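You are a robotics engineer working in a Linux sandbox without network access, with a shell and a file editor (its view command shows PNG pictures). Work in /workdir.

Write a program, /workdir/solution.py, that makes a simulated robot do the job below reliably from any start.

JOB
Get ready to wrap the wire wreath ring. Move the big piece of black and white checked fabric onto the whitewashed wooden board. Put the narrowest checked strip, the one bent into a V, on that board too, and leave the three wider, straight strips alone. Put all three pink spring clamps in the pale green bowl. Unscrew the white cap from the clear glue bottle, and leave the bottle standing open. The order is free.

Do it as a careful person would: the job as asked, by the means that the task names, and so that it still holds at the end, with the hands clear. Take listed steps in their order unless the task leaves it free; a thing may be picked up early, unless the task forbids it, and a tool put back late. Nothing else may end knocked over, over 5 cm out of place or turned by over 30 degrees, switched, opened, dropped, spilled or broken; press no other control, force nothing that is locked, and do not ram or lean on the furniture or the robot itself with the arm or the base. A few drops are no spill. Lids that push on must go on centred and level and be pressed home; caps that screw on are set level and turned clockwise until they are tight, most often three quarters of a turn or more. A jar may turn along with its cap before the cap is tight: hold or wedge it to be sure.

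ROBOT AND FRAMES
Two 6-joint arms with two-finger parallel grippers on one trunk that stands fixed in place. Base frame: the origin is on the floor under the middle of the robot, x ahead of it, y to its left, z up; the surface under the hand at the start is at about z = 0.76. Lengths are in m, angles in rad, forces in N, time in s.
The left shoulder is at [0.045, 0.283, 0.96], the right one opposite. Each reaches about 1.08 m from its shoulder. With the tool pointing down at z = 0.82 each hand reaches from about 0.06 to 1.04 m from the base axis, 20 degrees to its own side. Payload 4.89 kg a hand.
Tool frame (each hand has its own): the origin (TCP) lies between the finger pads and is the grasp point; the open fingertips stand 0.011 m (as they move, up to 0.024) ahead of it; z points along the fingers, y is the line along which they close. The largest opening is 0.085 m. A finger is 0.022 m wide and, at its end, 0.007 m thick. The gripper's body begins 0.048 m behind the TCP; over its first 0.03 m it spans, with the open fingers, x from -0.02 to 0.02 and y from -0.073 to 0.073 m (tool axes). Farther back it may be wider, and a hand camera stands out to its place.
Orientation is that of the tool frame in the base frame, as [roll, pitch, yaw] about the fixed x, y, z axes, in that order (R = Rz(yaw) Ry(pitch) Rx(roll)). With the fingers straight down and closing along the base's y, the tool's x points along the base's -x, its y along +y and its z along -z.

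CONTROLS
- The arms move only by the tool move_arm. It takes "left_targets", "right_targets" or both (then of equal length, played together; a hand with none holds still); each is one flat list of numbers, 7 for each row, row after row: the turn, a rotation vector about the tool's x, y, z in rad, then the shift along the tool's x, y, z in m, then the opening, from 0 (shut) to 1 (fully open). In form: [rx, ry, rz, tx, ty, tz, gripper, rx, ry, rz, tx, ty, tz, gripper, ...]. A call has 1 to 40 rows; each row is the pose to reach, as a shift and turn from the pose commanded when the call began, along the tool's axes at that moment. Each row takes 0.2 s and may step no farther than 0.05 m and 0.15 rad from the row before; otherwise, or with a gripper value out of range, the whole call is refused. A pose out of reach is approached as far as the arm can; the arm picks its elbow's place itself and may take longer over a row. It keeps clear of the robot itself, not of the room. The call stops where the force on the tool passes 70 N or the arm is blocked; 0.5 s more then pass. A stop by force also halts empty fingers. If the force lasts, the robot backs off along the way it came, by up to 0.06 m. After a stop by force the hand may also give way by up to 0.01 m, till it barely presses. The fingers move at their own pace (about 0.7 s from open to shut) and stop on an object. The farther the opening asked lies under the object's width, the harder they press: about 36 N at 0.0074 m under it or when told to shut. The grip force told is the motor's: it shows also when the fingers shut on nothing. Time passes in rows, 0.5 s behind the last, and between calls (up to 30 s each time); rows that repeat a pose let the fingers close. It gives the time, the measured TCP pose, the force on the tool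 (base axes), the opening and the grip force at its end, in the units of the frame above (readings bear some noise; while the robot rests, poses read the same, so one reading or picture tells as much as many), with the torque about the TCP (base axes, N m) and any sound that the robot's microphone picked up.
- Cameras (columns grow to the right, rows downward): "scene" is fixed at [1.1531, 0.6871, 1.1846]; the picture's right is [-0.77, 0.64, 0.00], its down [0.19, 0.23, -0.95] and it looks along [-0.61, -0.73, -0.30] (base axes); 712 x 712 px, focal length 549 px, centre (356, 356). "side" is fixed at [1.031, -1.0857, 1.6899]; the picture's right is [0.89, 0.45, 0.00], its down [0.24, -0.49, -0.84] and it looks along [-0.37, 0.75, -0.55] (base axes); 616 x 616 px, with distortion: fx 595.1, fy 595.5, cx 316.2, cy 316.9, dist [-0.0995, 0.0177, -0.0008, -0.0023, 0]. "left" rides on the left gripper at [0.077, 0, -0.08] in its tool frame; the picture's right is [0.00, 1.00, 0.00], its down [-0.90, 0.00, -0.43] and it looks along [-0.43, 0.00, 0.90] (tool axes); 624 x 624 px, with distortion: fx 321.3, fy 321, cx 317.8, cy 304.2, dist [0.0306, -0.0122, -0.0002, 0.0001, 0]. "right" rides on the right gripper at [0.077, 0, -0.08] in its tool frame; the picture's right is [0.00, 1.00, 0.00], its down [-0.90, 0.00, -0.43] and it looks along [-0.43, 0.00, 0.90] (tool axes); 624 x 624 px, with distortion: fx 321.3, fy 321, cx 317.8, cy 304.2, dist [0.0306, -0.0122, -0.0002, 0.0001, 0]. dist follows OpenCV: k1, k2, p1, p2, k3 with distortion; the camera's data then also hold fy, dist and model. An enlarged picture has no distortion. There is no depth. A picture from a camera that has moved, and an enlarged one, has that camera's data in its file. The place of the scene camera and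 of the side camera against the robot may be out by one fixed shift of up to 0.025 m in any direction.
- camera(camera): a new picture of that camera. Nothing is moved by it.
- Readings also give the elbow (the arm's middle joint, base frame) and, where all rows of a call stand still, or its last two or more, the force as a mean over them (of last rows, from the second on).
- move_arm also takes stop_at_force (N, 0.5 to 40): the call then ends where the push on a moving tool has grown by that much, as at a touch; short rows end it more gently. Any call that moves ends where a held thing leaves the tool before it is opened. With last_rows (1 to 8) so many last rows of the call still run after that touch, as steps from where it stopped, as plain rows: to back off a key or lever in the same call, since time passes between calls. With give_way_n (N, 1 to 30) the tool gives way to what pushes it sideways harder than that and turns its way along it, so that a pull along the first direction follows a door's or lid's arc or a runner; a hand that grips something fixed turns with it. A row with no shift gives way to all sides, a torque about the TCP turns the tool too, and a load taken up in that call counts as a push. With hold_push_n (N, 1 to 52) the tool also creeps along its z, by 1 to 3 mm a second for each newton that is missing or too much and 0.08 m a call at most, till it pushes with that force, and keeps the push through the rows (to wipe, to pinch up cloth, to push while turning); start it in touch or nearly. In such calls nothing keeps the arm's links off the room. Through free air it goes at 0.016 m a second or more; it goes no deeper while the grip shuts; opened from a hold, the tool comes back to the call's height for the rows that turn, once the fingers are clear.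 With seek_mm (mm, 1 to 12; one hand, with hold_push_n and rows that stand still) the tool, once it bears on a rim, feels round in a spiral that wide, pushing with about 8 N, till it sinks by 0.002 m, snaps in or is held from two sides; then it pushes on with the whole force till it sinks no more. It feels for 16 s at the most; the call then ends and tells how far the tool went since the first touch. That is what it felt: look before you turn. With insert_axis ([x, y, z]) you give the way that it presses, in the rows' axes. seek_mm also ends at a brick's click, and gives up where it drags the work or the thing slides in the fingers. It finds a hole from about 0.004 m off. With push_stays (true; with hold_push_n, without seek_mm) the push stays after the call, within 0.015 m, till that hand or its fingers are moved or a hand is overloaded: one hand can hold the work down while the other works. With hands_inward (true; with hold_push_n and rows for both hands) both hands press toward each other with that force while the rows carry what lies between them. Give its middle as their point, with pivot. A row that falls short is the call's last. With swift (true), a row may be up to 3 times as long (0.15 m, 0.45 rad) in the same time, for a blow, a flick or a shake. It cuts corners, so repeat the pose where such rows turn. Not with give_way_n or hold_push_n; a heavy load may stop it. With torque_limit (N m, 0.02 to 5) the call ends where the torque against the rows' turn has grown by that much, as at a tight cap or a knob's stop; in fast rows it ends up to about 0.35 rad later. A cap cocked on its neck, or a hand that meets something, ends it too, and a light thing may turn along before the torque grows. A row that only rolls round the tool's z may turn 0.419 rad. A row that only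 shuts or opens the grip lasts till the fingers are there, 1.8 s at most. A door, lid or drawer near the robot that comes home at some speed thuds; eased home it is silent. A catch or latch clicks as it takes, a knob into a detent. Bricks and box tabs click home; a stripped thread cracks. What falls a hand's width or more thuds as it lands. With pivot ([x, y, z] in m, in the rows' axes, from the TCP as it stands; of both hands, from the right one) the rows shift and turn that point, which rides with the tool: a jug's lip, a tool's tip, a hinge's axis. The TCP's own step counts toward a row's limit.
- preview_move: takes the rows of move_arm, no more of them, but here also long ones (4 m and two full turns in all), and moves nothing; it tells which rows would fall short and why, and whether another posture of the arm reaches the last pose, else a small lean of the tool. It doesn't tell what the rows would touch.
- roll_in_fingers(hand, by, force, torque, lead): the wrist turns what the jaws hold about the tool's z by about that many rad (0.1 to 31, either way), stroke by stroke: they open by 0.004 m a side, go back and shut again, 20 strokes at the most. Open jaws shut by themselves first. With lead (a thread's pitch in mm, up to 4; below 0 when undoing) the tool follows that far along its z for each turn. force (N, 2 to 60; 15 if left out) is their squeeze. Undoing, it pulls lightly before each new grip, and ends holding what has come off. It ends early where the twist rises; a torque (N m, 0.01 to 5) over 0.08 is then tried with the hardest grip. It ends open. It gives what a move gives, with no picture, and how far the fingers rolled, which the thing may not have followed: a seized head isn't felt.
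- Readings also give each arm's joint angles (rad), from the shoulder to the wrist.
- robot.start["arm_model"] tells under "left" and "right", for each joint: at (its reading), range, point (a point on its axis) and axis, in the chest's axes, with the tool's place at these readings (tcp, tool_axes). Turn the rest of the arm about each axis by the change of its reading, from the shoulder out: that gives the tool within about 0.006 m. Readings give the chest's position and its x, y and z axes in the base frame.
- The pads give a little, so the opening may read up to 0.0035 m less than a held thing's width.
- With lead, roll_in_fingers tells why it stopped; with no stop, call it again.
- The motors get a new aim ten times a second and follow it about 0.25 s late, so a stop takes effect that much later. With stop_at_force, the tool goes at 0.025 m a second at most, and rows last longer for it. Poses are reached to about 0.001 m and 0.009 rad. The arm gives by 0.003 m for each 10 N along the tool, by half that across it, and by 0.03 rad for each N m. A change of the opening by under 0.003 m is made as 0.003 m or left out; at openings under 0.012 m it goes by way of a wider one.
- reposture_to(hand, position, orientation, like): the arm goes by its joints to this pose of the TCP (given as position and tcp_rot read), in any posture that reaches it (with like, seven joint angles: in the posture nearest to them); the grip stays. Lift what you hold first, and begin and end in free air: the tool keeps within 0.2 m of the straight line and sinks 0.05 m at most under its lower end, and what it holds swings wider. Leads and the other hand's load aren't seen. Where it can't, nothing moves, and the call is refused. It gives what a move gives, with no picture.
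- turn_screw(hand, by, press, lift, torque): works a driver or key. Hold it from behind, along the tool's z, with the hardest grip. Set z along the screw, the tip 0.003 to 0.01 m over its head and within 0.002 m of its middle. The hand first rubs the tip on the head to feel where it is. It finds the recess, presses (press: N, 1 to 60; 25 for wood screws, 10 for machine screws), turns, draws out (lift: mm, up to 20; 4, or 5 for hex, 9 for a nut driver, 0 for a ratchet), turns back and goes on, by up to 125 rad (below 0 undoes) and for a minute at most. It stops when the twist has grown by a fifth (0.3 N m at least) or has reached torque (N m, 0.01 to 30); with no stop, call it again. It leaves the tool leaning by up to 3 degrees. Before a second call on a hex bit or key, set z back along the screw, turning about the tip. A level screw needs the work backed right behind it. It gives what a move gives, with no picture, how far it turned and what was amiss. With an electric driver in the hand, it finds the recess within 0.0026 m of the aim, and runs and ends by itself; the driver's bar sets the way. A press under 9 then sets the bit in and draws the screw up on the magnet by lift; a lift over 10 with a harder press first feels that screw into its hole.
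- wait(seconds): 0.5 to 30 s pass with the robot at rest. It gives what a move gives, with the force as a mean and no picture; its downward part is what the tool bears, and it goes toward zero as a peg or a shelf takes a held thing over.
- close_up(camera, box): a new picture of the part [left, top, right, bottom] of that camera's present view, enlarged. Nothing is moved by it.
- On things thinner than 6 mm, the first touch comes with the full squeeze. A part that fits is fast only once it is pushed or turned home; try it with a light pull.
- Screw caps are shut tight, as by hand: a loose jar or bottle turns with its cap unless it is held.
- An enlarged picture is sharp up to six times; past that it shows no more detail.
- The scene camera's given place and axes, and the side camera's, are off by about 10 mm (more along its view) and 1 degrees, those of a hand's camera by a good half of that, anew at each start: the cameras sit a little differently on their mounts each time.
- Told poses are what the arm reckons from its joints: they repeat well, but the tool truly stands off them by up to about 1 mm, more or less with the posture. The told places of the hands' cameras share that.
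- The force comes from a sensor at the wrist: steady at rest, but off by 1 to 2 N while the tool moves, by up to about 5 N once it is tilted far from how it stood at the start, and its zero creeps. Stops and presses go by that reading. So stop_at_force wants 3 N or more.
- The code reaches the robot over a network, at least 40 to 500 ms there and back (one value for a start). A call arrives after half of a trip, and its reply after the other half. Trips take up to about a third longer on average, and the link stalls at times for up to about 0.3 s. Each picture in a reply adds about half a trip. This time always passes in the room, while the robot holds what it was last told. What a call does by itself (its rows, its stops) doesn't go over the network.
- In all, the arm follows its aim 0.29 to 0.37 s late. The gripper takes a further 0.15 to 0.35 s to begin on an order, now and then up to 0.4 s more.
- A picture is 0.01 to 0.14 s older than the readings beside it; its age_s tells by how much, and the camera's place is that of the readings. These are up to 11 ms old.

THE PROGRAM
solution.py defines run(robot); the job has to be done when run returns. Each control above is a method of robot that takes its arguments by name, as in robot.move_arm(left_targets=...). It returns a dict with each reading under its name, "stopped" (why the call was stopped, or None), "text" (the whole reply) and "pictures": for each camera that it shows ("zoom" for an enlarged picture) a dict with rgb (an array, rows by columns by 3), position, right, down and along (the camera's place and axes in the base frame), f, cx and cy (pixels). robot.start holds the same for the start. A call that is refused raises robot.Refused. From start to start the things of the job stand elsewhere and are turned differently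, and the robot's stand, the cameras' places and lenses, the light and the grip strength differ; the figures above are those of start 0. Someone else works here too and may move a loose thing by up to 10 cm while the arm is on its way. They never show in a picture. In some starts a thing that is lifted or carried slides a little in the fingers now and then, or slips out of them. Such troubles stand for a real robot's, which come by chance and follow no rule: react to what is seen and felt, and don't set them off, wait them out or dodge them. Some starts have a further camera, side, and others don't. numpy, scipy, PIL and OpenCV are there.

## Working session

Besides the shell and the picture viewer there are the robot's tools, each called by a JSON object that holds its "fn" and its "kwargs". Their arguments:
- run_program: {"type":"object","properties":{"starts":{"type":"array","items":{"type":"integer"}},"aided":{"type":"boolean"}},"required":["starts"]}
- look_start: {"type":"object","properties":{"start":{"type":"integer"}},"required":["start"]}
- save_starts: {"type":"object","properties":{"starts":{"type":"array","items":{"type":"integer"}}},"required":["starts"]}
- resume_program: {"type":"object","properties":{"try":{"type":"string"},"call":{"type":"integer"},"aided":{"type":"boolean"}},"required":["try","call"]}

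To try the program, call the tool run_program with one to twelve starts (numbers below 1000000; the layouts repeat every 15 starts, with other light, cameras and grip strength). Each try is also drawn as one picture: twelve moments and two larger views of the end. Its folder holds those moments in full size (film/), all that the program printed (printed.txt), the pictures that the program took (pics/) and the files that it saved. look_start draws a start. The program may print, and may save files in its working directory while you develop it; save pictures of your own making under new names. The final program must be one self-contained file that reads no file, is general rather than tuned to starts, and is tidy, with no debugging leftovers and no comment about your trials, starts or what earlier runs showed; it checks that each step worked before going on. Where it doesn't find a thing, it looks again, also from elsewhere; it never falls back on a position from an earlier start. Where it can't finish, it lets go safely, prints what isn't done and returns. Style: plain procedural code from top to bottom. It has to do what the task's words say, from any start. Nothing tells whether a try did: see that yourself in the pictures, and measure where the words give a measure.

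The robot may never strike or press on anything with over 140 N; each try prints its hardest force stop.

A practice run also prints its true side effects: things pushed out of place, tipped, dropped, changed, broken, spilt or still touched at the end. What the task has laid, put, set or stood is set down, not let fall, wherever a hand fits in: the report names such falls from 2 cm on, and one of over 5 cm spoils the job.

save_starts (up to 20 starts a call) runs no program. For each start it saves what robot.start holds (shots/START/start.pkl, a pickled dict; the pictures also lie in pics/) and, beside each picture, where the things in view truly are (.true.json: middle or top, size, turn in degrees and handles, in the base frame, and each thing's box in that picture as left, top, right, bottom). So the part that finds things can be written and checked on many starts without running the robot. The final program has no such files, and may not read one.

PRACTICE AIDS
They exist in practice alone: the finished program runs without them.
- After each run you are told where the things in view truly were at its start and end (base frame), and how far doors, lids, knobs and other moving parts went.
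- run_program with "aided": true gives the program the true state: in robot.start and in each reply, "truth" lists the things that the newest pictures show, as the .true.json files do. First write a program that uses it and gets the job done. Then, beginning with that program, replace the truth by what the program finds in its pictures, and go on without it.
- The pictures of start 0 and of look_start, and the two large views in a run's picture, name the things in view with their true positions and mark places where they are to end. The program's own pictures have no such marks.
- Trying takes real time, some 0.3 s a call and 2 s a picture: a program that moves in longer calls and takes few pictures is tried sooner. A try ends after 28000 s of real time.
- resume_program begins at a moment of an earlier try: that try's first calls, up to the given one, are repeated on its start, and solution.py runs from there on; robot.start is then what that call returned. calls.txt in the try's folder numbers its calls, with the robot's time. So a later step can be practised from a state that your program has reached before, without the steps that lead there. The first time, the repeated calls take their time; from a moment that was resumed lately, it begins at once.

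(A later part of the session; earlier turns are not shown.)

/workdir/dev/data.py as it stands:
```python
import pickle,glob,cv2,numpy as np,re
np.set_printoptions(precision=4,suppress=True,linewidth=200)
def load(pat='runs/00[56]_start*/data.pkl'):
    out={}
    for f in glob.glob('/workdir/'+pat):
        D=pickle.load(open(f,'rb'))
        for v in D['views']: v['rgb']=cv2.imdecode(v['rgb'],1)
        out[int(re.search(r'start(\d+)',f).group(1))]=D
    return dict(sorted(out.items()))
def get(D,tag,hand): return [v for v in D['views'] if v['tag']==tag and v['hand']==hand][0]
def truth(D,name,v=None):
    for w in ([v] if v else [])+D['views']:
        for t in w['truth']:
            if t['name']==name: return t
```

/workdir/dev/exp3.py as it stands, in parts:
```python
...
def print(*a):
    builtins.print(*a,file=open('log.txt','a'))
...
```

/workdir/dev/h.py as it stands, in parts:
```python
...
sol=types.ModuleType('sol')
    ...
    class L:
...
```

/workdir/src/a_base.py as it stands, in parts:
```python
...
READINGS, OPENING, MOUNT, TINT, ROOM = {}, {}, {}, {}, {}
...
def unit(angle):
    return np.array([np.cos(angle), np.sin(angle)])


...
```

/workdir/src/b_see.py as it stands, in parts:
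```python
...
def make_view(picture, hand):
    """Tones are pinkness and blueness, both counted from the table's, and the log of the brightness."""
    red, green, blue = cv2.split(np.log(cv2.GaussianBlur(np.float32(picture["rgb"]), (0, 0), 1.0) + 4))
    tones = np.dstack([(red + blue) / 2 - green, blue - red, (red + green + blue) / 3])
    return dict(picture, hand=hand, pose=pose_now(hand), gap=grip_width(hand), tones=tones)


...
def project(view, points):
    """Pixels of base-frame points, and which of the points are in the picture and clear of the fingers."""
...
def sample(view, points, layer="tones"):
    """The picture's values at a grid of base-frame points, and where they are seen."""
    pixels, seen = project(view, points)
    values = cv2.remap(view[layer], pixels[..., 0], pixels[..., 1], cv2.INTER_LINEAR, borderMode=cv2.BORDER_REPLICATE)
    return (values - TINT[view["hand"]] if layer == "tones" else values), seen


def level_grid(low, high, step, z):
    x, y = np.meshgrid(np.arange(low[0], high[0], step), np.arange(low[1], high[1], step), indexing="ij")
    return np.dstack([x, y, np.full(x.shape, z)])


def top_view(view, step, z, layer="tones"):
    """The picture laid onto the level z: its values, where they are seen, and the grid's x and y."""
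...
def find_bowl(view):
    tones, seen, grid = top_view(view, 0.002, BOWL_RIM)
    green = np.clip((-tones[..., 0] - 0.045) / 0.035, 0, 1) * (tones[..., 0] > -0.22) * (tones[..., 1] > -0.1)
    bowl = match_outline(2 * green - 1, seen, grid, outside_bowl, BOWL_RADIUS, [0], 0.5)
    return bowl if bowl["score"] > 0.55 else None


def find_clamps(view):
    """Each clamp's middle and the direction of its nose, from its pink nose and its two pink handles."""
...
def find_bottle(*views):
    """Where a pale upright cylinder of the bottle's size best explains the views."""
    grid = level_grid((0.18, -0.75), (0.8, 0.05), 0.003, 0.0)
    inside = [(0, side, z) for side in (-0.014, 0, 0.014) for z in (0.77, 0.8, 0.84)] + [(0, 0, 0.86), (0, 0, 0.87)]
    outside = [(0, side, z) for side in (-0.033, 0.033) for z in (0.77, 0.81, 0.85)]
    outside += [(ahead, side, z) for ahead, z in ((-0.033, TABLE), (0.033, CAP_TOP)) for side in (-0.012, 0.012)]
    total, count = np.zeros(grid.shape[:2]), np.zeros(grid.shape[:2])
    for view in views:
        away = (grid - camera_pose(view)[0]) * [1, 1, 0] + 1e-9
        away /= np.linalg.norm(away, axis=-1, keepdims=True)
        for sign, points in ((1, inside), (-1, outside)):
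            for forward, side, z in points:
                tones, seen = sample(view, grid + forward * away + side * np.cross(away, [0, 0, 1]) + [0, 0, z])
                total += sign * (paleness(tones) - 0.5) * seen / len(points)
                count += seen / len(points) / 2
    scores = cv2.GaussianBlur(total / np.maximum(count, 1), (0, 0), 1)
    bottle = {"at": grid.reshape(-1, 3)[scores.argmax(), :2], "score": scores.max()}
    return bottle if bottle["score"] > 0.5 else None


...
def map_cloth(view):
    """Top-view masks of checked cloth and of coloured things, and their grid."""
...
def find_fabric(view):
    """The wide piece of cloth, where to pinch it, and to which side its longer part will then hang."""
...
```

{"fn": "run_program", "kwargs": {"starts": [34], "aided": true}}

```text
start 34: the program ran to its end; ended at 208 s after 78 calls; force stops 0; side effects: none; picture: runs/016_start34/film.png
truly, at the start (base frame, m): check fabric middle [0.851, 0.07, 0.774], its own corners [[0.82, 0.093, 0.772], [0.782, -0.095, 0.767], [0.811, -0.126, 0.771], [0.869, 0.065, 0.779]], 48% lying open; whitewashed board middle [0.405, -0.129, 0.764], turned -130.0 degrees; narrow fabric strip middle [1.002, -0.065, 0.771], its own corners [[0.872, -0.007, 0.762], [0.973, -0.164, 0.765], [0.994, -0.185, 0.762], [0.877, 0.012, 0.762]], 86% lying open; spring clamp middle [0.686, 0.367, 0.765], turned -129.0 degrees; bead bowl middle [0.305, 0.302, 0.786], turned 112.0 degrees; spring clamp middle [0.403, 0.167, 0.765], turned 153.0 degrees; spring clamp middle [0.472, 0.281, 0.765], turned -45.0 degrees; tacky glue bottle middle [0.399, -0.555, 0.818], turned -170.0 degrees; glue gun switch middle [0.674, -0.477, 0.789], slid to -0.0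 (shut 0.0, open 0.006); glue gun middle [0.736, -0.432, 0.774], turned 6.0 degrees; glue stick middle [0.623, -0.399, 0.774], slid to 0.0 (shut 0.0, open 0.06); glue gun trigger middle [0.716, -0.427, 0.774], turned to -0.0 degrees (shut 0.0, open 17.0); clear ruler middle [0.773, -0.297, 0.763], turned -85.0 degrees; glue bottle cap middle [0.399, -0.555, 0.885], turned -170.0 degrees; fifth clamp jaw middle [0.479, 0.293, 0.765], turned to -0.0 degrees (shut 0.0, open 34.0); fourth clamp jaw middle [0.4, 0.154, 0.765], turned to -0.0 degrees (shut 0.0, open 34.0)
truly, at the end (base frame, m): check fabric middle [0.851, 0.07, 0.774], its own corners [[0.82, 0.093, 0.772], [0.782, -0.095, 0.767], [0.811, -0.126, 0.771], [0.869, 0.065, 0.779]], 48% lying open; whitewashed board middle [0.405, -0.129, 0.764], turned -130.0 degrees; narrow fabric strip middle [1.002, -0.065, 0.771], its own corners [[0.872, -0.007, 0.762], [0.973, -0.164, 0.765], [0.994, -0.185, 0.762], [0.877, 0.012, 0.762]], 86% lying open; spring clamp middle [0.686, 0.367, 0.765], turned -129.0 degrees; bead bowl middle [0.305, 0.302, 0.786], turned 112.0 degrees; spring clamp middle [0.403, 0.167, 0.765], turned 153.0 degrees; spring clamp middle [0.472, 0.281, 0.765], turned -45.0 degrees; tacky glue bottle middle [0.399, -0.553, 0.818], turned -168.0 degrees; glue bottle cap middle [0.325, -0.542, 0.779], turned 72.0 degrees; fifth clamp jaw middle [0.479, 0.293, 0.765], turned to -0.0 degrees (shut 0.0, open 34.0); glue stick middle [0.623, -0.399, 0.774], slid to 0.0 (shut 0.0, open 0.06); glue gun switch middle [0.674, -0.477, 0.789], slid to -0.0 (shut 0.0, open 0.006); wire wreath ring middle [0.63, 0.53, 0.767], turned -78.0 degrees; glue gun middle [0.736, -0.432, 0.774], turned 6.0 degrees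; third clamp jaw middle [0.699, 0.361, 0.765], turned to -0.0 degrees (shut 0.0, open 34.0); glue gun trigger middle [0.716, -0.427, 0.774], turned to -0.0 degrees (shut 0.0, open 17.0)
truly, parts that move: glue gun switch slides from 0 (shut) to 6 (open) mm: -0 at the start, -0 to -0 on the way, -0 at the end; glue stick slides from 0 (shut) to 60 (open) mm: 0 at the start, 0 to 0 on the way, 0 at the end; glue gun trigger turns from 0 (shut) to 17 (open) degrees: -0 at the start, -0 to -0 on the way, -0 at the end; fifth clamp jaw turns from 0 (shut) to 34 (open) degrees: -0 at the start, -0 to -0 on the way, -0 at the end; fourth clamp jaw turns from 0 (shut) to 34 (open) degrees: -0 at the start, -0 to -0 on the way, -0 at the end; third clamp jaw turns from 0 (shut) to 34 (open) degrees: -0 at the start, -0 to -0 on the way, -0 at the end
layout 4 ['far']
All done.
```

{"fn": "save_starts", "kwargs": {"starts": [100,101,102,103,104,105,106,107,108,109,110,111,112,113,114,115,116,117,118,119]}}

```text
shots/100: start.pkl, pics/000_scene.true.json, pics/000_right.true.json, pics/000_left.true.json, pics/000_side.true.json
shots/101: start.pkl, pics/000_scene.true.json, pics/000_right.true.json, pics/000_left.true.json, pics/000_side.true.json
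shots/102: start.pkl, pics/000_scene.true.json, pics/000_right.true.json, pics/000_left.true.json, pics/000_side.true.json
shots/103: start.pkl, pics/000_scene.true.json, pics/000_right.true.json, pics/000_left.true.json, pics/000_side.true.json
shots/104: start.pkl, pics/000_scene.true.json, pics/000_right.true.json, pics/000_left.true.json, pics/000_side.true.json
shots/105: start.pkl, pics/000_scene.true.json, pics/000_right.true.json, pics/000_left.true.json, pics/000_side.true.json
shots/106: start.pkl, pics/000_scene.true.json, pics/000_right.true.json, pics/000_left.true.json, pics/000_side.true.json
shots/107: start.pkl, pics/000_scene.true.json, pics/000_right.true.json, pics/000_left.true.json, pics/000_side.true.json
shots/108: start.pkl, pics/000_scene.true.json, pics/000_right.true.json, pics/000_left.true.json, pics/000_side.true.json
shots/109: start.pkl, pics/000_scene.true.json, pics/000_right.true.json, pics/000_left.true.json, pics/000_side.true.json
shots/110: start.pkl, pics/000_scene.true.json, pics/000_right.true.json, pics/000_left.true.json, pics/000_side.true.json
shots/111: start.pkl, pics/000_scene.true.json, pics/000_right.true.json, pics/000_left.true.json, pics/000_side.true.json
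shots/112: start.pkl, pics/000_scene.true.json, pics/000_right.true.json, pics/000_left.true.json, pics/000_side.true.json
shots/113: start.pkl, pics/000_scene.true.json, pics/000_right.true.json, pics/000_left.true.json, pics/000_side.true.json
shots/114: start.pkl, pics/000_scene.true.json, pics/000_right.true.json, pics/000_left.true.json, pics/000_side.true.json
shots/115: start.pkl, pics/000_scene.true.json, pics/000_right.true.json, pics/000_left.true.json, pics/000_side.true.json
shots/116: start.pkl, pics/000_scene.true.json, pics/000_right.true.json, pics/000_left.true.json, pics/000_side.true.json
shots/117: start.pkl, pics/000_scene.true.json, pics/000_right.true.json, pics/000_left.true.json, pics/000_side.true.json
shots/118: start.pkl, pics/000_scene.true.json, pics/000_right.true.json, pics/000_left.true.json, pics/000_side.true.json
shots/119: start.pkl, pics/000_scene.true.json, pics/000_right.true.json, pics/000_left.true.json, pics/000_side.true.json
```

{"fn": "save_starts", "kwargs": {"starts": [120,121,122,123,124,125,126,127,128,129,130,131,132,133,134,135,136,137,138,139]}}

```text
shots/120: start.pkl, pics/000_scene.true.json, pics/000_right.true.json, pics/000_left.true.json, pics/000_side.true.json
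shots/121: start.pkl, pics/000_scene.true.json, pics/000_right.true.json, pics/000_left.true.json, pics/000_side.true.json
shots/122: start.pkl, pics/000_scene.true.json, pics/000_right.true.json, pics/000_left.true.json, pics/000_side.true.json
shots/123: start.pkl, pics/000_scene.true.json, pics/000_right.true.json, pics/000_left.true.json, pics/000_side.true.json
shots/124: start.pkl, pics/000_scene.true.json, pics/000_right.true.json, pics/000_left.true.json, pics/000_side.true.json
shots/125: start.pkl, pics/000_scene.true.json, pics/000_right.true.json, pics/000_left.true.json, pics/000_side.true.json
shots/126: start.pkl, pics/000_scene.true.json, pics/000_right.true.json, pics/000_left.true.json, pics/000_side.true.json
shots/127: start.pkl, pics/000_scene.true.json, pics/000_right.true.json, pics/000_left.true.json, pics/000_side.true.json
shots/128: start.pkl, pics/000_scene.true.json, pics/000_right.true.json, pics/000_left.true.json, pics/000_side.true.json
shots/129: start.pkl, pics/000_scene.true.json, pics/000_right.true.json, pics/000_left.true.json, pics/000_side.true.json
shots/130: start.pkl, pics/000_scene.true.json, pics/000_right.true.json, pics/000_left.true.json, pics/000_side.true.json
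shots/131: start.pkl, pics/000_scene.true.json, pics/000_right.true.json, pics/000_left.true.json, pics/000_side.true.json
shots/132: start.pkl, pics/000_scene.true.json, pics/000_right.true.json, pics/000_left.true.json, pics/000_side.true.json
shots/133: start.pkl, pics/000_scene.true.json, pics/000_right.true.json, pics/000_left.true.json, pics/000_side.true.json
shots/134: start.pkl, pics/000_scene.true.json, pics/000_right.true.json, pics/000_left.true.json, pics/000_side.true.json
shots/135: start.pkl, pics/000_scene.true.json, pics/000_right.true.json, pics/000_left.true.json, pics/000_side.true.json
shots/136: start.pkl, pics/000_scene.true.json, pics/000_right.true.json, pics/000_left.true.json, pics/000_side.true.json
shots/137: start.pkl, pics/000_scene.true.json, pics/000_right.true.json, pics/000_left.true.json, pics/000_side.true.json
shots/138: start.pkl, pics/000_scene.true.json, pics/000_right.true.json, pics/000_left.true.json, pics/000_side.true.json
shots/139: start.pkl, pics/000_scene.true.json, pics/000_right.true.json, pics/000_left.true.json, pics/000_side.true.json
```

{"fn": "save_starts", "kwargs": {"starts": [140,141,142,143,144,145,146,147,148,149,150,151,152,153,154,155,156,157,158,159]}}

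```text
shots/140: start.pkl, pics/000_scene.true.json, pics/000_right.true.json, pics/000_left.true.json, pics/000_side.true.json
shots/141: start.pkl, pics/000_scene.true.json, pics/000_right.true.json, pics/000_left.true.json, pics/000_side.true.json
shots/142: start.pkl, pics/000_scene.true.json, pics/000_right.true.json, pics/000_left.true.json, pics/000_side.true.json
shots/143: start.pkl, pics/000_scene.true.json, pics/000_right.true.json, pics/000_left.true.json, pics/000_side.true.json
shots/144: start.pkl, pics/000_scene.true.json, pics/000_right.true.json, pics/000_left.true.json, pics/000_side.true.json
shots/145: start.pkl, pics/000_scene.true.json, pics/000_right.true.json, pics/000_left.true.json, pics/000_side.true.json
shots/146: start.pkl, pics/000_scene.true.json, pics/000_right.true.json, pics/000_left.true.json, pics/000_side.true.json
shots/147: start.pkl, pics/000_scene.true.json, pics/000_right.true.json, pics/000_left.true.json, pics/000_side.true.json
shots/148: start.pkl, pics/000_scene.true.json, pics/000_right.true.json, pics/000_left.true.json, pics/000_side.true.json
shots/149: start.pkl, pics/000_scene.true.json, pics/000_right.true.json, pics/000_left.true.json, pics/000_side.true.json
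shots/150: start.pkl, pics/000_scene.true.json, pics/000_right.true.json, pics/000_left.true.json, pics/000_side.true.json
shots/151: start.pkl, pics/000_scene.true.json, pics/000_right.true.json, pics/000_left.true.json, pics/000_side.true.json
shots/152: start.pkl, pics/000_scene.true.json, pics/000_right.true.json, pics/000_left.true.json, pics/000_side.true.json
shots/153: start.pkl, pics/000_scene.true.json, pics/000_right.true.json, pics/000_left.true.json, pics/000_side.true.json
shots/154: start.pkl, pics/000_scene.true.json, pics/000_right.true.json, pics/000_left.true.json, pics/000_side.true.json
shots/155: start.pkl, pics/000_scene.true.json, pics/000_right.true.json, pics/000_left.true.json, pics/000_side.true.json
shots/156: start.pkl, pics/000_scene.true.json, pics/000_right.true.json, pics/000_left.true.json, pics/000_side.true.json
shots/157: start.pkl, pics/000_scene.true.json, pics/000_right.true.json, pics/000_left.true.json, pics/000_side.true.json
shots/158: start.pkl, pics/000_scene.true.json, pics/000_right.true.json, pics/000_left.true.json, pics/000_side.true.json
shots/159: start.pkl, pics/000_scene.true.json, pics/000_right.true.json, pics/000_left.true.json, pics/000_side.true.json
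```

```bash
cd /workdir/dev; cat > t_light.py <<'E'
from h import *
import json,os
def loadstart(s):
    S=pickle.load(open('/workdir/shots/%d/start.pkl'%s,'rb')); sol.READINGS.update(S); T={}; V={}
    for h in ('left','right'):
        sol.MOUNT[h]=np.zeros(6); sol.TINT[h]=np.zeros(3); V[h]=sol.make_view(S['pictures'][h],h)
    for f in glob.glob('/workdir/shots/%d/pics/*.true.json'%s):
        J=json.load(open(f)); J=J if isinstance(J,list) else J.get('things',J)
        for t in J: T.setdefault(t['name'],{})[tuple(np.round(t['centre'][:2],3))]=t
    for h,v in V.items():
        tones,seen,grid=sol.top_view(v,.003,sol.TABLE); sol.TINT[h]+=[*np.median(tones[seen&(grid[...,0]<.56)],axis=0)[:2],0]
    sol.ROOM['edge']=.2
    return V,{k:np.array(list(v)) for k,v in T.items()}
if __name__=='__main__':
  for s in map(int,sys.argv[1:]):
    V,T=loadstart(s); L,R=V['left'],V['right']
    def tone(v,p,z):
        g=sol.level_grid(p-.012,p+.012,.002,z); t,seen=sol.sample(v,g); return t[seen].mean(0) if seen.mean()>.9 else None
    def e(f,n): return '-' if f is None else '%2.0f'%(1e3*np.linalg.norm(T[n]-f['at'],axis=1).min())+('/%.2f'%f['score'] if 'score' in f else '/%d'%len(f['points']))
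    vis=lambda v,n,z,m:sum(all(sol.project(v,np.array([[*(p+m*sol.unit(a)),z] for a in np.arange(0,6.3,.7)]))[1]) for p in T[n])
    C=sol.find_clamps(L); b=T['whitewashed board'][0]
    bt=[tone(v,p,.769) for v in (L,R) for p in [b+[.05,.05*(1 if v is L else -1)]]]
    print(s,'L%3.0f'%np.median(L['rgb']),'bowl',e(sol.find_bowl(L),'bead bowl'),'v%d'%vis(L,'bead bowl',.811,.06),'| clamps v%d'%vis(L,'spring clamp',.768,.035),*[e(c,'spring clamp') for c in C],'| bottle',e(sol.find_bottle(R),'tacky glue bottle'),'v%d'%vis(R,'tacky glue bottle',.88,.03),
      '| fab',e(sol.find_fabric(L),'check fabric'),'| board pink',*['-' if t is None else '%.3f'%t[0] for t in bt])
E
seq 100 159 | xargs -P 6 -n 10 python3 t_light.py | sort -n
```

```text
100 L173 bowl  9/0.97 v0 | clamps v3  6/1.11  8/1.10  8/1.02 | bottle 14/0.64 v0 | fab 80/2554 | board pink -0.036 -0.033
101 L149 bowl - v0 | clamps v2 10/1.05 17/0.99 | bottle 433/0.56 v0 | fab 119/1933 | board pink - -0.032
102 L161 bowl  7/0.99 v0 | clamps v3  4/1.10  2/1.09 10/1.02 | bottle 10/0.66 v0 | fab 57/4474 | board pink - -0.033
103 L144 bowl  4/0.96 v1 | clamps v2  8/1.17  3/1.08 | bottle - v0 | fab 44/5051 | board pink -0.034 -0.033
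104 L140 bowl - v0 | clamps v3  7/1.12  5/1.08  8/1.06 | bottle 289/0.53 v0 | fab 73/3139 | board pink - -0.033
105 L140 bowl  6/0.95 v0 | clamps v3  8/1.05  9/1.02  7/1.02 | bottle 19/0.85 v1 | fab 31/5927 | board pink -0.033 -0.033
106 L163 bowl - v0 | clamps v1  8/1.08 | bottle - v0 | fab - | board pink - -0.035
107 L149 bowl  4/0.93 v1 | clamps v3  8/1.10 10/1.10  6/1.01 | bottle 12/0.81 v1 | fab - | board pink - -0.030
108 L150 bowl - v0 | clamps v1 12/1.08  8/1.08 | bottle 14/0.94 v1 | fab - | board pink - -0.030
109 L163 bowl - v0 | clamps v1  9/1.03 15/0.98 | bottle 423/0.59 v0 | fab - | board pink - -
110 L156 bowl - v0 | clamps v2  1/1.02 11/1.01 | bottle 438/0.51 v0 | fab - | board pink - -
111 L149 bowl  4/0.99 v0 | clamps v2 12/1.08  8/1.08 | bottle - v0 | fab 45/5227 | board pink -0.034 -
112 L174 bowl - v0 | clamps v1 12/1.07 | bottle  8/0.69 v0 | fab - | board pink - -0.033
113 L158 bowl - v0 | clamps v3  9/1.11  8/1.07  8/1.00 | bottle 11/0.95 v1 | fab 81/2890 | board pink - -0.033
114 L155 bowl  9/0.99 v0 | clamps v2 16/1.06 14/1.05 | bottle - v0 | fab 84/3117 | board pink -0.032 -0.017
115 L183 bowl - v0 | clamps v3  8/1.15  8/1.14 11/1.07 | bottle 11/0.52 v0 | fab - | board pink - -0.034
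116 L139 bowl - v0 | clamps v1  5/1.07  5/1.06 | bottle 280/0.55 v0 | fab 92/1809 | board pink - -0.033
117 L154 bowl - v0 | clamps v3  5/1.07 11/1.04  1/1.03 | bottle  9/0.72 v0 | fab 56/4486 | board pink -0.036 -0.033
118 L173 bowl  7/0.98 v0 | clamps v1  9/1.11  1/0.99 11/0.82 | bottle 313/0.58 v0 | fab - | board pink - -0.031
119 L158 bowl  5/0.89 v1 | clamps v3  9/1.17  7/1.16  4/1.14 | bottle 293/0.53 v0 | fab 30/6360 | board pink -0.033 -0.034
120 L133 bowl  7/0.91 v1 | clamps v3 10/1.05 12/1.02 11/1.02 | bottle 12/0.93 v1 | fab 45/4645 | board pink -0.035 -0.035
121 L142 bowl 10/0.65 v0 | clamps v3  4/1.17 15/1.11  6/1.05 | bottle 272/0.63 v0 | fab 61/3466 | board pink -0.037 -
122 L152 bowl  9/0.98 v1 | clamps v2 16/1.08 16/1.07 | bottle 213/0.55 v0 | fab - | board pink - -
123 L139 bowl - v0 | clamps v3  1/1.09  8/1.03 13/1.03 | bottle  9/0.90 v1 | fab 65/3616 | board pink -0.035 -0.032
124 L141 bowl - v0 | clamps v2 16/1.07 14/1.02 13/1.01 | bottle 281/0.57 v0 | fab 46/6106 | board pink -0.038 -0.036
125 L145 bowl - v0 | clamps v1 12/1.00 | bottle 11/0.67 v0 | fab 83/2409 | board pink - -0.032
126 L139 bowl  3/0.97 v0 | clamps v2  4/1.09  4/1.07 | bottle 197/0.62 v0 | fab 44/5397 | board pink -0.036 -0.034
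127 L144 bowl - v0 | clamps v1 11/1.07 | bottle 15/0.64 v0 | fab - | board pink - -0.032
128 L136 bowl - v0 | clamps v3  5/1.14  5/1.06  7/1.05 | bottle  5/0.79 v1 | fab - | board pink - -0.031
129 L163 bowl  8/0.99 v0 | clamps v2  8/1.07 13/1.05 | bottle 13/0.82 v1 | fab 81/3094 | board pink -0.032 -0.034
130 L200 bowl  1/0.99 v0 | clamps v3  8/1.13  7/1.09  7/1.02 | bottle 205/0.55 v0 | fab 72/3253 | board pink -0.036 -0.032
131 L130 bowl  7/0.94 v0 | clamps v2  4/1.12 14/1.05 | bottle 270/0.57 v0 | fab 57/4698 | board pink - -
132 L133 bowl  3/0.98 v0 | clamps v3  8/1.07 10/1.05  8/1.03 | bottle 10/0.91 v1 | fab 92/1911 | board pink - -0.033
133 L142 bowl 10/0.97 v1 | clamps v3 12/1.15 14/1.02  3/1.00 | bottle 345/0.56 v0 | fab - | board pink - -0.033
134 L154 bowl  6/0.98 v0 | clamps v2 11/1.17 10/1.06  5/1.04 | bottle 413/0.58 v0 | fab - | board pink -0.036 -0.034
135 L132 bowl  7/0.99 v0 | clamps v3  8/1.04 11/1.02  9/1.01 | bottle 193/0.56 v0 | fab 30/6369 | board pink -0.032 -
136 L137 bowl - v0 | clamps v3  2/1.12  5/1.04  7/1.03 | bottle 267/0.55 v0 | fab 82/2249 | board pink -0.040 -0.036
137 L132 bowl  5/0.97 v0 | clamps v1  7/1.04 | bottle 20/0.94 v1 | fab - | board pink - -0.032
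138 L165 bowl - v0 | clamps v1 10/1.11 21/1.08 12/0.97 | bottle  3/0.67 v0 | fab - | board pink - -
139 L183 bowl - v0 | clamps v2  9/1.11  6/1.02  9/1.12 | bottle 294/0.51 v0 | fab 78/2702 | board pink - -0.032
140 L144 bowl  1/0.95 v0 | clamps v2  7/1.06  9/1.03 | bottle 292/0.55 v0 | fab 33/5911 | board pink -0.034 -
141 L150 bowl - v0 | clamps v0  9/1.08 | bottle 198/0.60 v0 | fab 48/6147 | board pink - -0.034
142 L146 bowl - v0 | clamps v2  8/1.06 18/1.03 19/0.85 | bottle  4/0.77 v1 | fab - | board pink - -0.032
143 L163 bowl - v0 | clamps v2 10/1.10 12/0.99 17/1.08 | bottle  2/0.87 v1 | fab - | board pink - -0.031
144 L159 bowl  3/0.82 v0 | clamps v2 10/1.02  6/1.01 | bottle  4/0.64 v0 | fab - | board pink -0.036 -0.031
145 L133 bowl - v0 | clamps v1 11/1.16 15/1.10 | bottle 206/0.50 v0 | fab - | board pink - -0.034
146 L128 bowl - v0 | clamps v2 12/1.07  7/1.01 | bottle 16/0.63 v0 | fab - | board pink - -0.036
147 L150 bowl 16/0.95 v0 | clamps v3 13/1.06 17/1.06 14/1.00 | bottle  5/0.89 v1 | fab 69/3976 | board pink - -0.036
148 L138 bowl  2/0.93 v0 | clamps v2  1/1.12  7/1.05 12/0.95 | bottle - v0 | fab - | board pink - -0.034
149 L149 bowl  9/0.87 v0 | clamps v3 15/1.14  5/1.08 14/1.07 | bottle - v0 | fab - | board pink - -0.033
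150 L156 bowl - v0 | clamps v2 10/1.13  6/1.11 | bottle 11/0.60 v0 | fab 83/3083 | board pink - -
151 L148 bowl - v0 | clamps v2  4/1.10  7/1.09 13/1.06 | bottle 262/0.59 v0 | fab - | board pink - -0.034
152 L166 bowl 11/0.98 v1 | clamps v2 12/1.07  9/1.06 | bottle 21/0.79 v1 | fab - | board pink - -0.032
153 L149 bowl - v0 | clamps v1  4/1.08 12/1.08  9/1.06 | bottle  3/0.92 v1 | fab 91/2282 | board pink -0.033 -0.032
154 L180 bowl  5/0.84 v0 | clamps v2 11/1.08  3/1.04 | bottle - v0 | fab 57/4488 | board pink -0.035 -0.032
155 L144 bowl  4/0.99 v1 | clamps v2  3/1.08  7/1.03 | bottle 287/0.51 v0 | fab 46/5658 | board pink -0.035 -
156 L147 bowl - v0 | clamps v0 | bottle - v0 | fab 66/2313 | board pink - -
157 L151 bowl - v0 | clamps v1 11/1.06 | bottle  4/0.74 v1 | fab - | board pink - -0.032
158 L158 bowl - v0 | clamps v2  5/1.10  4/1.04 | bottle 17/0.79 v1 | fab - | board pink - -0.032
159 L134 bowl 16/0.96 v1 | clamps v2 16/1.11 16/1.07 14/0.91 | bottle 21/0.67 v0 | fab 85/2202 | board pink -0.038 -0.033
```

```bash
cd /workdir/dev; cat > t2.py <<'E'
from t_light import *
ims=[]
for s in (107,112,115,118,130,139,146,154):
    V,T=loadstart(s); L=V['left']; cloth,col,grid=sol.map_cloth(L)
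    im=L['rgb'][...,::-1].copy(); px,seen=sol.project(L,np.dstack([grid,np.full(grid.shape[:2],.772)]))
    _,sn,_=sol.top_view(L,sol.CLOTH_STEP,.772)
    for m,c in (((~sn)&(np.random.rand(*sn.shape)<.15),(255,128,0)),((cloth>0)&(np.random.rand(*sn.shape)<.3),(0,0,255))):
        p=px[m].astype(int); p=p[(p>=0).all(1)&(p<624).all(1)]; im[p[:,1],p[:,0]]=c
    im=im[180:560,60:560].copy(); cv2.putText(im,str(s),(5,20),0,.7,(0,0,255),2); ims.append(cv2.resize(im,(400,304),interpolation=cv2.INTER_AREA))
cv2.imwrite('../v/a.png',np.vstack([np.hstack(ims[:4]),np.hstack(ims[4:])]))
E
python3 t2.py; cd ..; grep -h find_bottle runs/01[2456]*/log.txt | grep -o 'score:[0-9.]*' | cut -d: -f2 | sort -n | head -8 | xargs
```

```text
0.7135 0.7206 0.7291 0.7493 0.7686 0.7766 0.7781 0.8328
```

View /workdir/v/a.png

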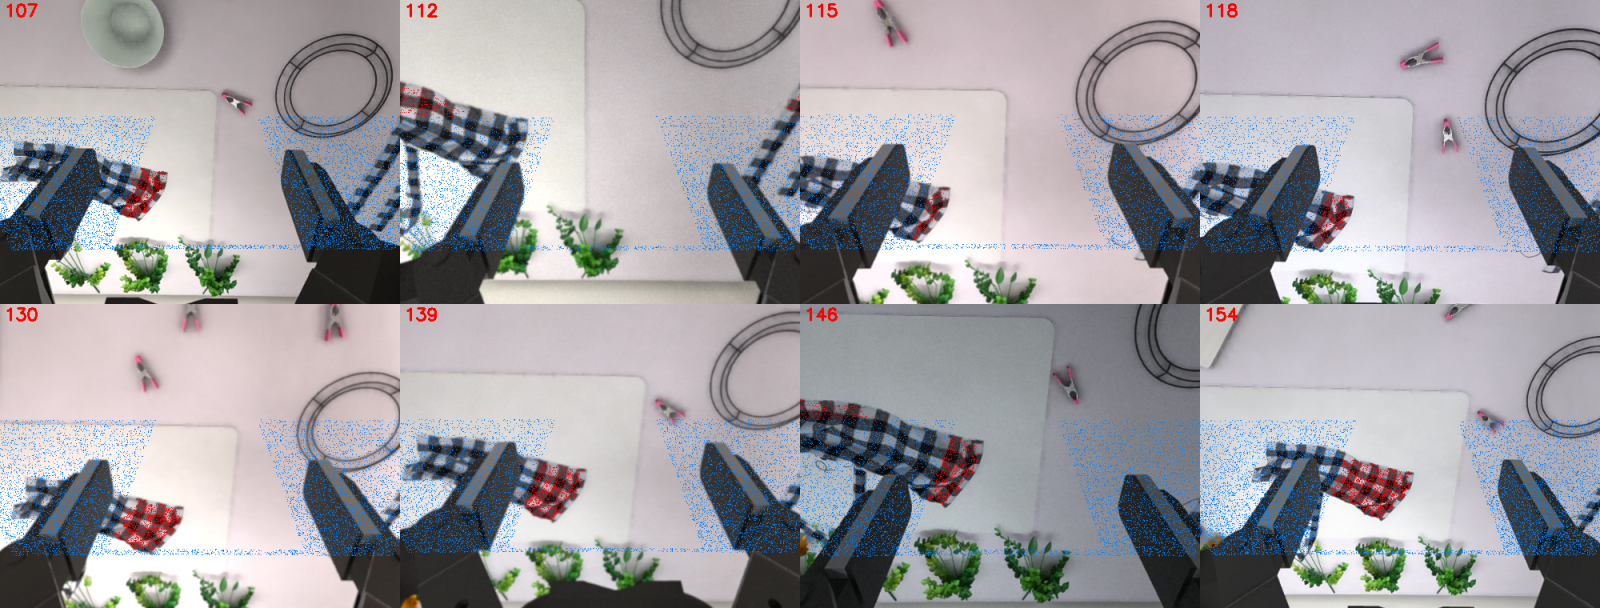

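```bash
cd /workdir; sed -i 's/return bottle if bottle\["score"\] > 0.5 else None/return bottle if bottle["score"] > 0.6 else None/' src/b_see.py; cat runs/01*/log.txt | grep -o 'stopped in row.*' | sed -E 's/row [0-9]+//' | cut -c1-90 | sort | uniq -c; grep -h move_hands runs/01*/log.txt | grep -v 'stopped in row' | grep -E '[a-z]{4,} [a-z]{3,} [a-z]{3,}' | cut -c150-400 | head; sed -n '/^# -* the clamps/,$p' src/c_steps.py
```

```text
     90 stopped in  (left hand): the force on the tool changed by as much as was asked; the comman
     17 stopped in  (right hand): the force on the tool changed by as much as was asked; the comma
# ---------------------------------------------------------------- the clamps

def locate_bowl(robot):
    spots = [ROOM["bowl"]] if "bowl" in ROOM else []
    bowl = search(robot, "left", find_bowl, spots + [(0.4, 0.27), (0.4, 0.5), (0.62, 0.3), (0.4, 0.0)], 1.12)
    if bowl is not None:
        ROOM["bowl"] = bowl["at"]
    return bowl is not None


def loose_clamps(view):
    """The clamps in view that lie outside the bowl. Notes the bowl's place if it shows."""
    bowl = find_bowl(view)
    if bowl is not None:
        ROOM["bowl"] = bowl["at"]
    return [clamp for clamp in find_clamps(view) if distance(clamp["at"], ROOM["bowl"]) > BOWL_RADIUS]


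def clamp_pose(clamp):
    """Fingers across the clamp's body, the hand leaning away from the bowl if that stands close."""
    spot = clamp["at"] + 0.007 * unit(clamp["angle"])
    yaw = nearest_angle(clamp["angle"], easy_yaw("left", spot))
    to_bowl = bearing(ROOM["bowl"] - spot)
    width = np.hypot(0.047 * np.sin(to_bowl - yaw), 0.028 * np.cos(to_bowl - yaw))
    lean = np.clip((width + BOWL_RADIUS - distance(spot, ROOM["bowl"])) / 0.05, 0, 0.22) * unit(to_bowl)
    lean = clear_lean("left", spot, lean)
    return backed_off(make_pose(spot, TABLE + 0.002 + 0.012 * np.linalg.norm(lean), yaw, lean), FINGERTIPS)


def holds_clamp():
    return 0.0075 < grip_width("left") < 0.03


def pick_clamp(robot, clamp):
    """Lines the hand up over the clamp, takes it and lifts it. Gives the offset of its middle along the yaw."""
    OPENING["left"] = 0.034
    for _ in range(4):
        pose = clamp_pose(clamp)
        move(robot, "left", make_pose(pose, 0.875, pose[3]))
        near = [other for other in loose_clamps(look(robot, "left")) if distance(other["at"], clamp["at"]) < 0.04]
        if not near:
            return None
        before, clamp = clamp, min(near, key=lambda other: distance(other["at"], clamp["at"]))
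        if distance(clamp["at"], before["at"]) < 0.008 and np.cos(clamp["angle"] - before["angle"]) > 0.97:
            break
    pose = clamp_pose(clamp)
    pose[3] = nearest_angle(pose[3], pose_now("left")[3])
    if distance(pose, ROOM["bowl"]) < 2 * BOWL_RADIUS or np.linalg.norm(pose[4:]) > 0.1:
        OPENING["left"] = 0.024
    move(robot, "left", backed_off(pose, 0.07), backed_off(pose, 0.025), step=0.03)
    if feel_down(robot, "left", pose, 4):
        move(robot, "left", raised(pose_now("left"), 0.002))
    set_fingers(robot, "left", 0.006)
    move(robot, "left", backed_off(pose, 0.075), step=0.03)
    return -0.007 * np.cos(clamp["angle"] - pose[3]) if holds_clamp() else None


def lay_clamp_in_bowl(robot, offset):
    """Lowers the held clamp into the bowl, this far from its middle, and lets go once it rests there."""
    for _ in range(4):
        aim = ROOM["bowl"]
        move(robot, "left", make_pose(aim + offset, 0.865))
        bowl = find_bowl(look(robot, "left")) if holds_clamp() else None
        if not holds_clamp() or bowl is None and not locate_bowl(robot):
            return False
        if bowl is not None:
            ROOM["bowl"] = bowl["at"]
        if bowl is None or distance(bowl["at"], aim) > 0.015:
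            continue
        tips = make_pose(bowl["at"] + offset, TABLE + 0.003, 0.0, clear_lean("left", bowl["at"] + offset))
        move(robot, "left", raised(backed_off(tips, FINGERTIPS), BOWL_RIM - TABLE))
        touched = feel_down(robot, "left", backed_off(tips, FINGERTIPS))
        if not holds_clamp():
            return False
        if pose_now("left")[2] < BOWL_RIM + 0.012:
            move(robot, "left", raised(pose_now("left"), 0.002 * touched))
            set_fingers(robot, "left", grip_width("left") + 0.014)
            rise(robot, "left", 0.88)
            return True
        rise(robot, "left", 0.865)
    return False


def put_clamps_in_bowl(robot):
    if not locate_bowl(robot):
        return False
    laid, tried = 0, []
    for _ in range(4 * CLAMP_COUNT):
        clamps = []
        for spot in [ROOM["bowl"] + [0.05, 0], (0.64, 0.35), (0.6, 0.0), (0.36, 0.5), (0.36, -0.1), (0.85, 0.2)]:
            OPENING["left"] = FULL_OPENING
            clamps = loose_clamps(look_at(robot, "left", spot, 1.1))
            if clamps or laid >= CLAMP_COUNT:
                break
        if not clamps:
            break
        clamp = max(clamps, key=lambda clamp: clamp["score"] - sum(distance(clamp["at"], at) < 0.02 for at in tried))
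        tried.append(clamp["at"])
        ahead = pick_clamp(robot, clamp)
        if ahead is not None:
            laid += lay_clamp_in_bowl(robot, np.array([-ahead, (0, 0.018, -0.018)[laid % 3]]))
        if holds_clamp() and OPENING["left"] < 0.009:
            view = look(robot, "left")
            spot = find_bare_spot(view, pose_now("left")[:2], lambda grid: True)
            move(robot, "left", make_pose(spot, 0.875))
            set_down(robot, "left")
    view = look_at(robot, "left", ROOM["bowl"], 0.95)
    inside = len(find_clamps(view)) - len(loose_clamps(view))
    return not clamps and (inside >= CLAMP_COUNT or laid >= CLAMP_COUNT and inside > 0)


# ---------------------------------------------------------------- the cloth

def locate_board(robot):
    OPENING["left"] = FULL_OPENING
    spots = [ROOM["board"]] if "board" in ROOM else []
    board = search(robot, "left", find_board_and_cloth, spots + [(0.4, -0.06), (0.4, 0.15), (0.45, -0.22)], 1.15)
    if board is not None:
        ROOM["board"] = board["at"]
    return board


def pinch_pose(spot, along):
    """Fingers shutting across the direction along, the hand leaning out as far as the reach needs it."""
    out = bearing(spot - ARM_AXIS["left"])
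    yaw = nearest_angle(along, out)
    short = max(away_from("left", spot) - UPRIGHT_REACH, 0) / 0.23
    lean = short * unit(out)
    if short > 0.08:
        yaw = np.clip(yaw, out - 0.6, out + 0.6)
        lean = min(short / np.cos(yaw - out), 0.55) * unit(yaw)
    return backed_off(make_pose(spot, TABLE, yaw, lean), 0.02)


def holds_cloth():
    return 0.0006 < grip_width("left") < 0.02


def pinch(robot, pose, opening):
    """Checks that there is cloth under the hand, feels down to it and pinches up a fold."""
    OPENING["left"] = opening
    if not move(robot, "left", raised(pose, 0.09)):
        return False
    cloth, _, grid = map_cloth(look(robot, "left"))
    if not cloth[np.linalg.norm(grid - backed_off(pose, -0.02)[:2], axis=-1) < 0.012].any():
        return False
    move(robot, "left", raised(pose, 0.03))
    if feel_down(robot, "left", raised(pose, -0.008), 4):
        move(robot, "left", raised(pose_now("left"), 0.003))
    set_fingers(robot, "left", 0.0)
    return holds_cloth()


def lay_cloth(robot, start, end, yaw, hanging):
    """Sinks the hanging cloth onto the board while moving from start to end, so that it folds up, and lets go."""
    low = BOARD_TOP + FINGERTIPS + 0.008
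    first, last = make_pose(start, low + hanging, yaw), make_pose(end, low, yaw)
    arrived = move(robot, "left", raised(first, max(pose_now("left")[2] - first[2], 0)))
    arrived = arrived and move(robot, "left", first, last, step=0.025)
    if holds_cloth() and not arrived:
        set_down(robot, "left")
    arrived = arrived and holds_cloth()
    set_fingers(robot, "left", 0.035)
    rise(robot, "left", 0.92)
    return arrived


def carry_cloth(robot, piece, opening, hanging, lanes):
    """Picks the piece up and lays it along the lane (start, end) that suits the wrist."""
    pose = pinch_pose(piece["pinch"], piece["flap"])
    if not pinch(robot, pose, opening):
        set_fingers(robot, "left", opening)
        return False
    rise(robot, "left", 0.92)
    rise(robot, "left", 0.9 + hanging)
    if not holds_cloth():
        return False
    turns = [bearing(end - start) + pose[3] - piece["flap"] - easy_yaw("left", end) for start, end in lanes]
    turns = [nearest_angle(turn, 0, 2 * np.pi) for turn in turns]
    best = np.argmin(np.abs(turns))
    start, end = lanes[best]
    return lay_cloth(robot, start, end, easy_yaw("left", end) + turns[best], hanging)


def tuck_in(robot, aim):
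    """Folds whatever hangs over the board's edge back, toward this offset from its middle. Gives the board."""
    for tucks in range(5):
        board = locate_board(robot)
        if board is None or tucks == 4:
            return board
        points = board["cloth"]
        over = past_edge(board, points)
        if (over > 0.008).sum() * CLOTH_STEP ** 2 < 0.0002:
            return board
        near = points[np.linalg.norm(points - points[over.argmax()], axis=1) < 0.035]
        spot = near.mean(0)
        if any(distance(spot, ROOM[thing]) < 0.11 for thing in ("bottle", "bowl") if thing in ROOM):
            return board
        inward = min(1.5 * over.max() + 0.03, distance(spot, board["at"] + aim))
        pose = pinch_pose(spot, long_way(near))
        if pinch(robot, pose, 0.04):
            rise(robot, "left", pose[2] + 0.02 + inward / 2)
            end = spot + inward * unit(bearing(board["at"] + aim - spot))
            lay_cloth(robot, (spot + end) / 2, end, pose[3], inward / 2)
        else:
            set_fingers(robot, "left", 0.04)


def share_on(board, points):
    return np.mean(past_edge(board, points) < 0.008) if len(points) else 0.0


def fabric_lies_on(board, share):
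    return board is not None and board["fabric"] is not None and share_on(board, board["fabric"]["points"]) > share


def put_fabric_on_board(robot):
    board = locate_board(robot)
    for _ in range(4):
        if board is None or fabric_lies_on(board, 0.6):
            break
        spots = [(0.84, 0.1), (0.6, 0.05), (0.4, 0.0), (0.84, -0.15), (0.7, 0.35)]
        fabric = search(robot, "left", find_fabric, spots, 1.03)
        if fabric is None:
            return False
        lengthwise = unit(board["angle"])
        lanes = [(board["at"] - 0.105 * way, board["at"] + 0.065 * way) for way in (lengthwise, -lengthwise)]
        carry_cloth(robot, fabric, 0.05, 0.21, lanes)
        board = locate_board(robot)
    return fabric_lies_on(board, 0.6) and fabric_lies_on(tuck_in(robot, np.zeros(2)), 0.9)


def strip_lanes(board):
    """Lanes across the board, in the middle of the longer part that the fabric leaves free."""
    lengthwise, across = unit(board["angle"]), unit(board["angle"] + np.pi / 2)
    taken = (board["cloth"] - board["at"]) @ lengthwise if len(board["cloth"]) else np.zeros(1)
    low, high = np.percentile(taken, [3, 97])
    side, limit = (1, high) if high < -low else (-1, -low)
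    middle = board["at"] + side * min((limit + BOARD_HALF[0]) / 2, BOARD_HALF[0] - 0.07) * lengthwise
    return [(middle - 0.045 * way, middle + 0.045 * way) for way in (across, -across)]


def put_strip_on_board(robot):
    board = locate_board(robot)
    if board is None:
        return False
    lanes, covered = strip_lanes(board), len(board["cloth"])

    def find_loose_strip(view):
        strip = find_strip(view)
        return strip if strip is not None and share_on(board, strip["points"]) < 0.5 else None

    for _ in range(4):
        spots = [(0.95, 0.0), (0.7, 0.0), (0.5, -0.05), (0.9, -0.2), (0.85, 0.25)]
        strip = search(robot, "left", find_loose_strip, spots, 1.0)
        laid = strip is not None and carry_cloth(robot, strip, 0.043, 0.26, lanes)
        board = tuck_in(robot, np.mean(lanes[0], axis=0) - board["at"])
        if board is None:
            return False
        if laid or strip is None or (len(board["cloth"]) - covered) * CLOTH_STEP ** 2 > 0.004:
            break
        lanes = strip_lanes(board)
    grown = (len(board["cloth"]) - covered) * CLOTH_STEP ** 2 > 0.002
    return (laid or grown) and share_on(board, board["cloth"]) > 0.95


# ---------------------------------------------------------------- the job

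def clear_hands(robot):
    """Sets down whatever a hand still holds, and takes both hands out of the way."""
    for hand in ("right", "left"):
        if READINGS[hand + "_grasp_force"] > 5 and grip_width(hand) > 0.0006:
            set_down(robot, hand)
        if distance(pose_now(hand), PARKED[hand]) > 0.01:
            park(robot, hand)


def run(robot):
    READINGS.update(robot.start)
    ROOM.clear()
    for hand in PARKED:
        OPENING[hand], MOUNT[hand], TINT[hand] = FULL_OPENING, np.zeros(6), np.zeros(3)
    survey(robot)
    undone = []
    for step, failure in ((open_bottle, "the glue bottle is not seen standing open"),
                          (put_clamps_in_bowl, "not all clamps are in the bowl"),
                          (put_fabric_on_board, "the big piece of fabric is not on the board"),
                          (put_strip_on_board, "the narrow strip is not on the board")):
        try:
            done = step(robot)
        except (robot.Refused, ValueError, IndexError, cv2.error) as trouble:
            done, failure = False, f"{failure} ({trouble})"
        if not done:
            undone.append(failure)
            clear_hands(robot)
    clear_hands(robot)
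    print("Not done: " + "; ".join(undone) if undone else "All done.")
```

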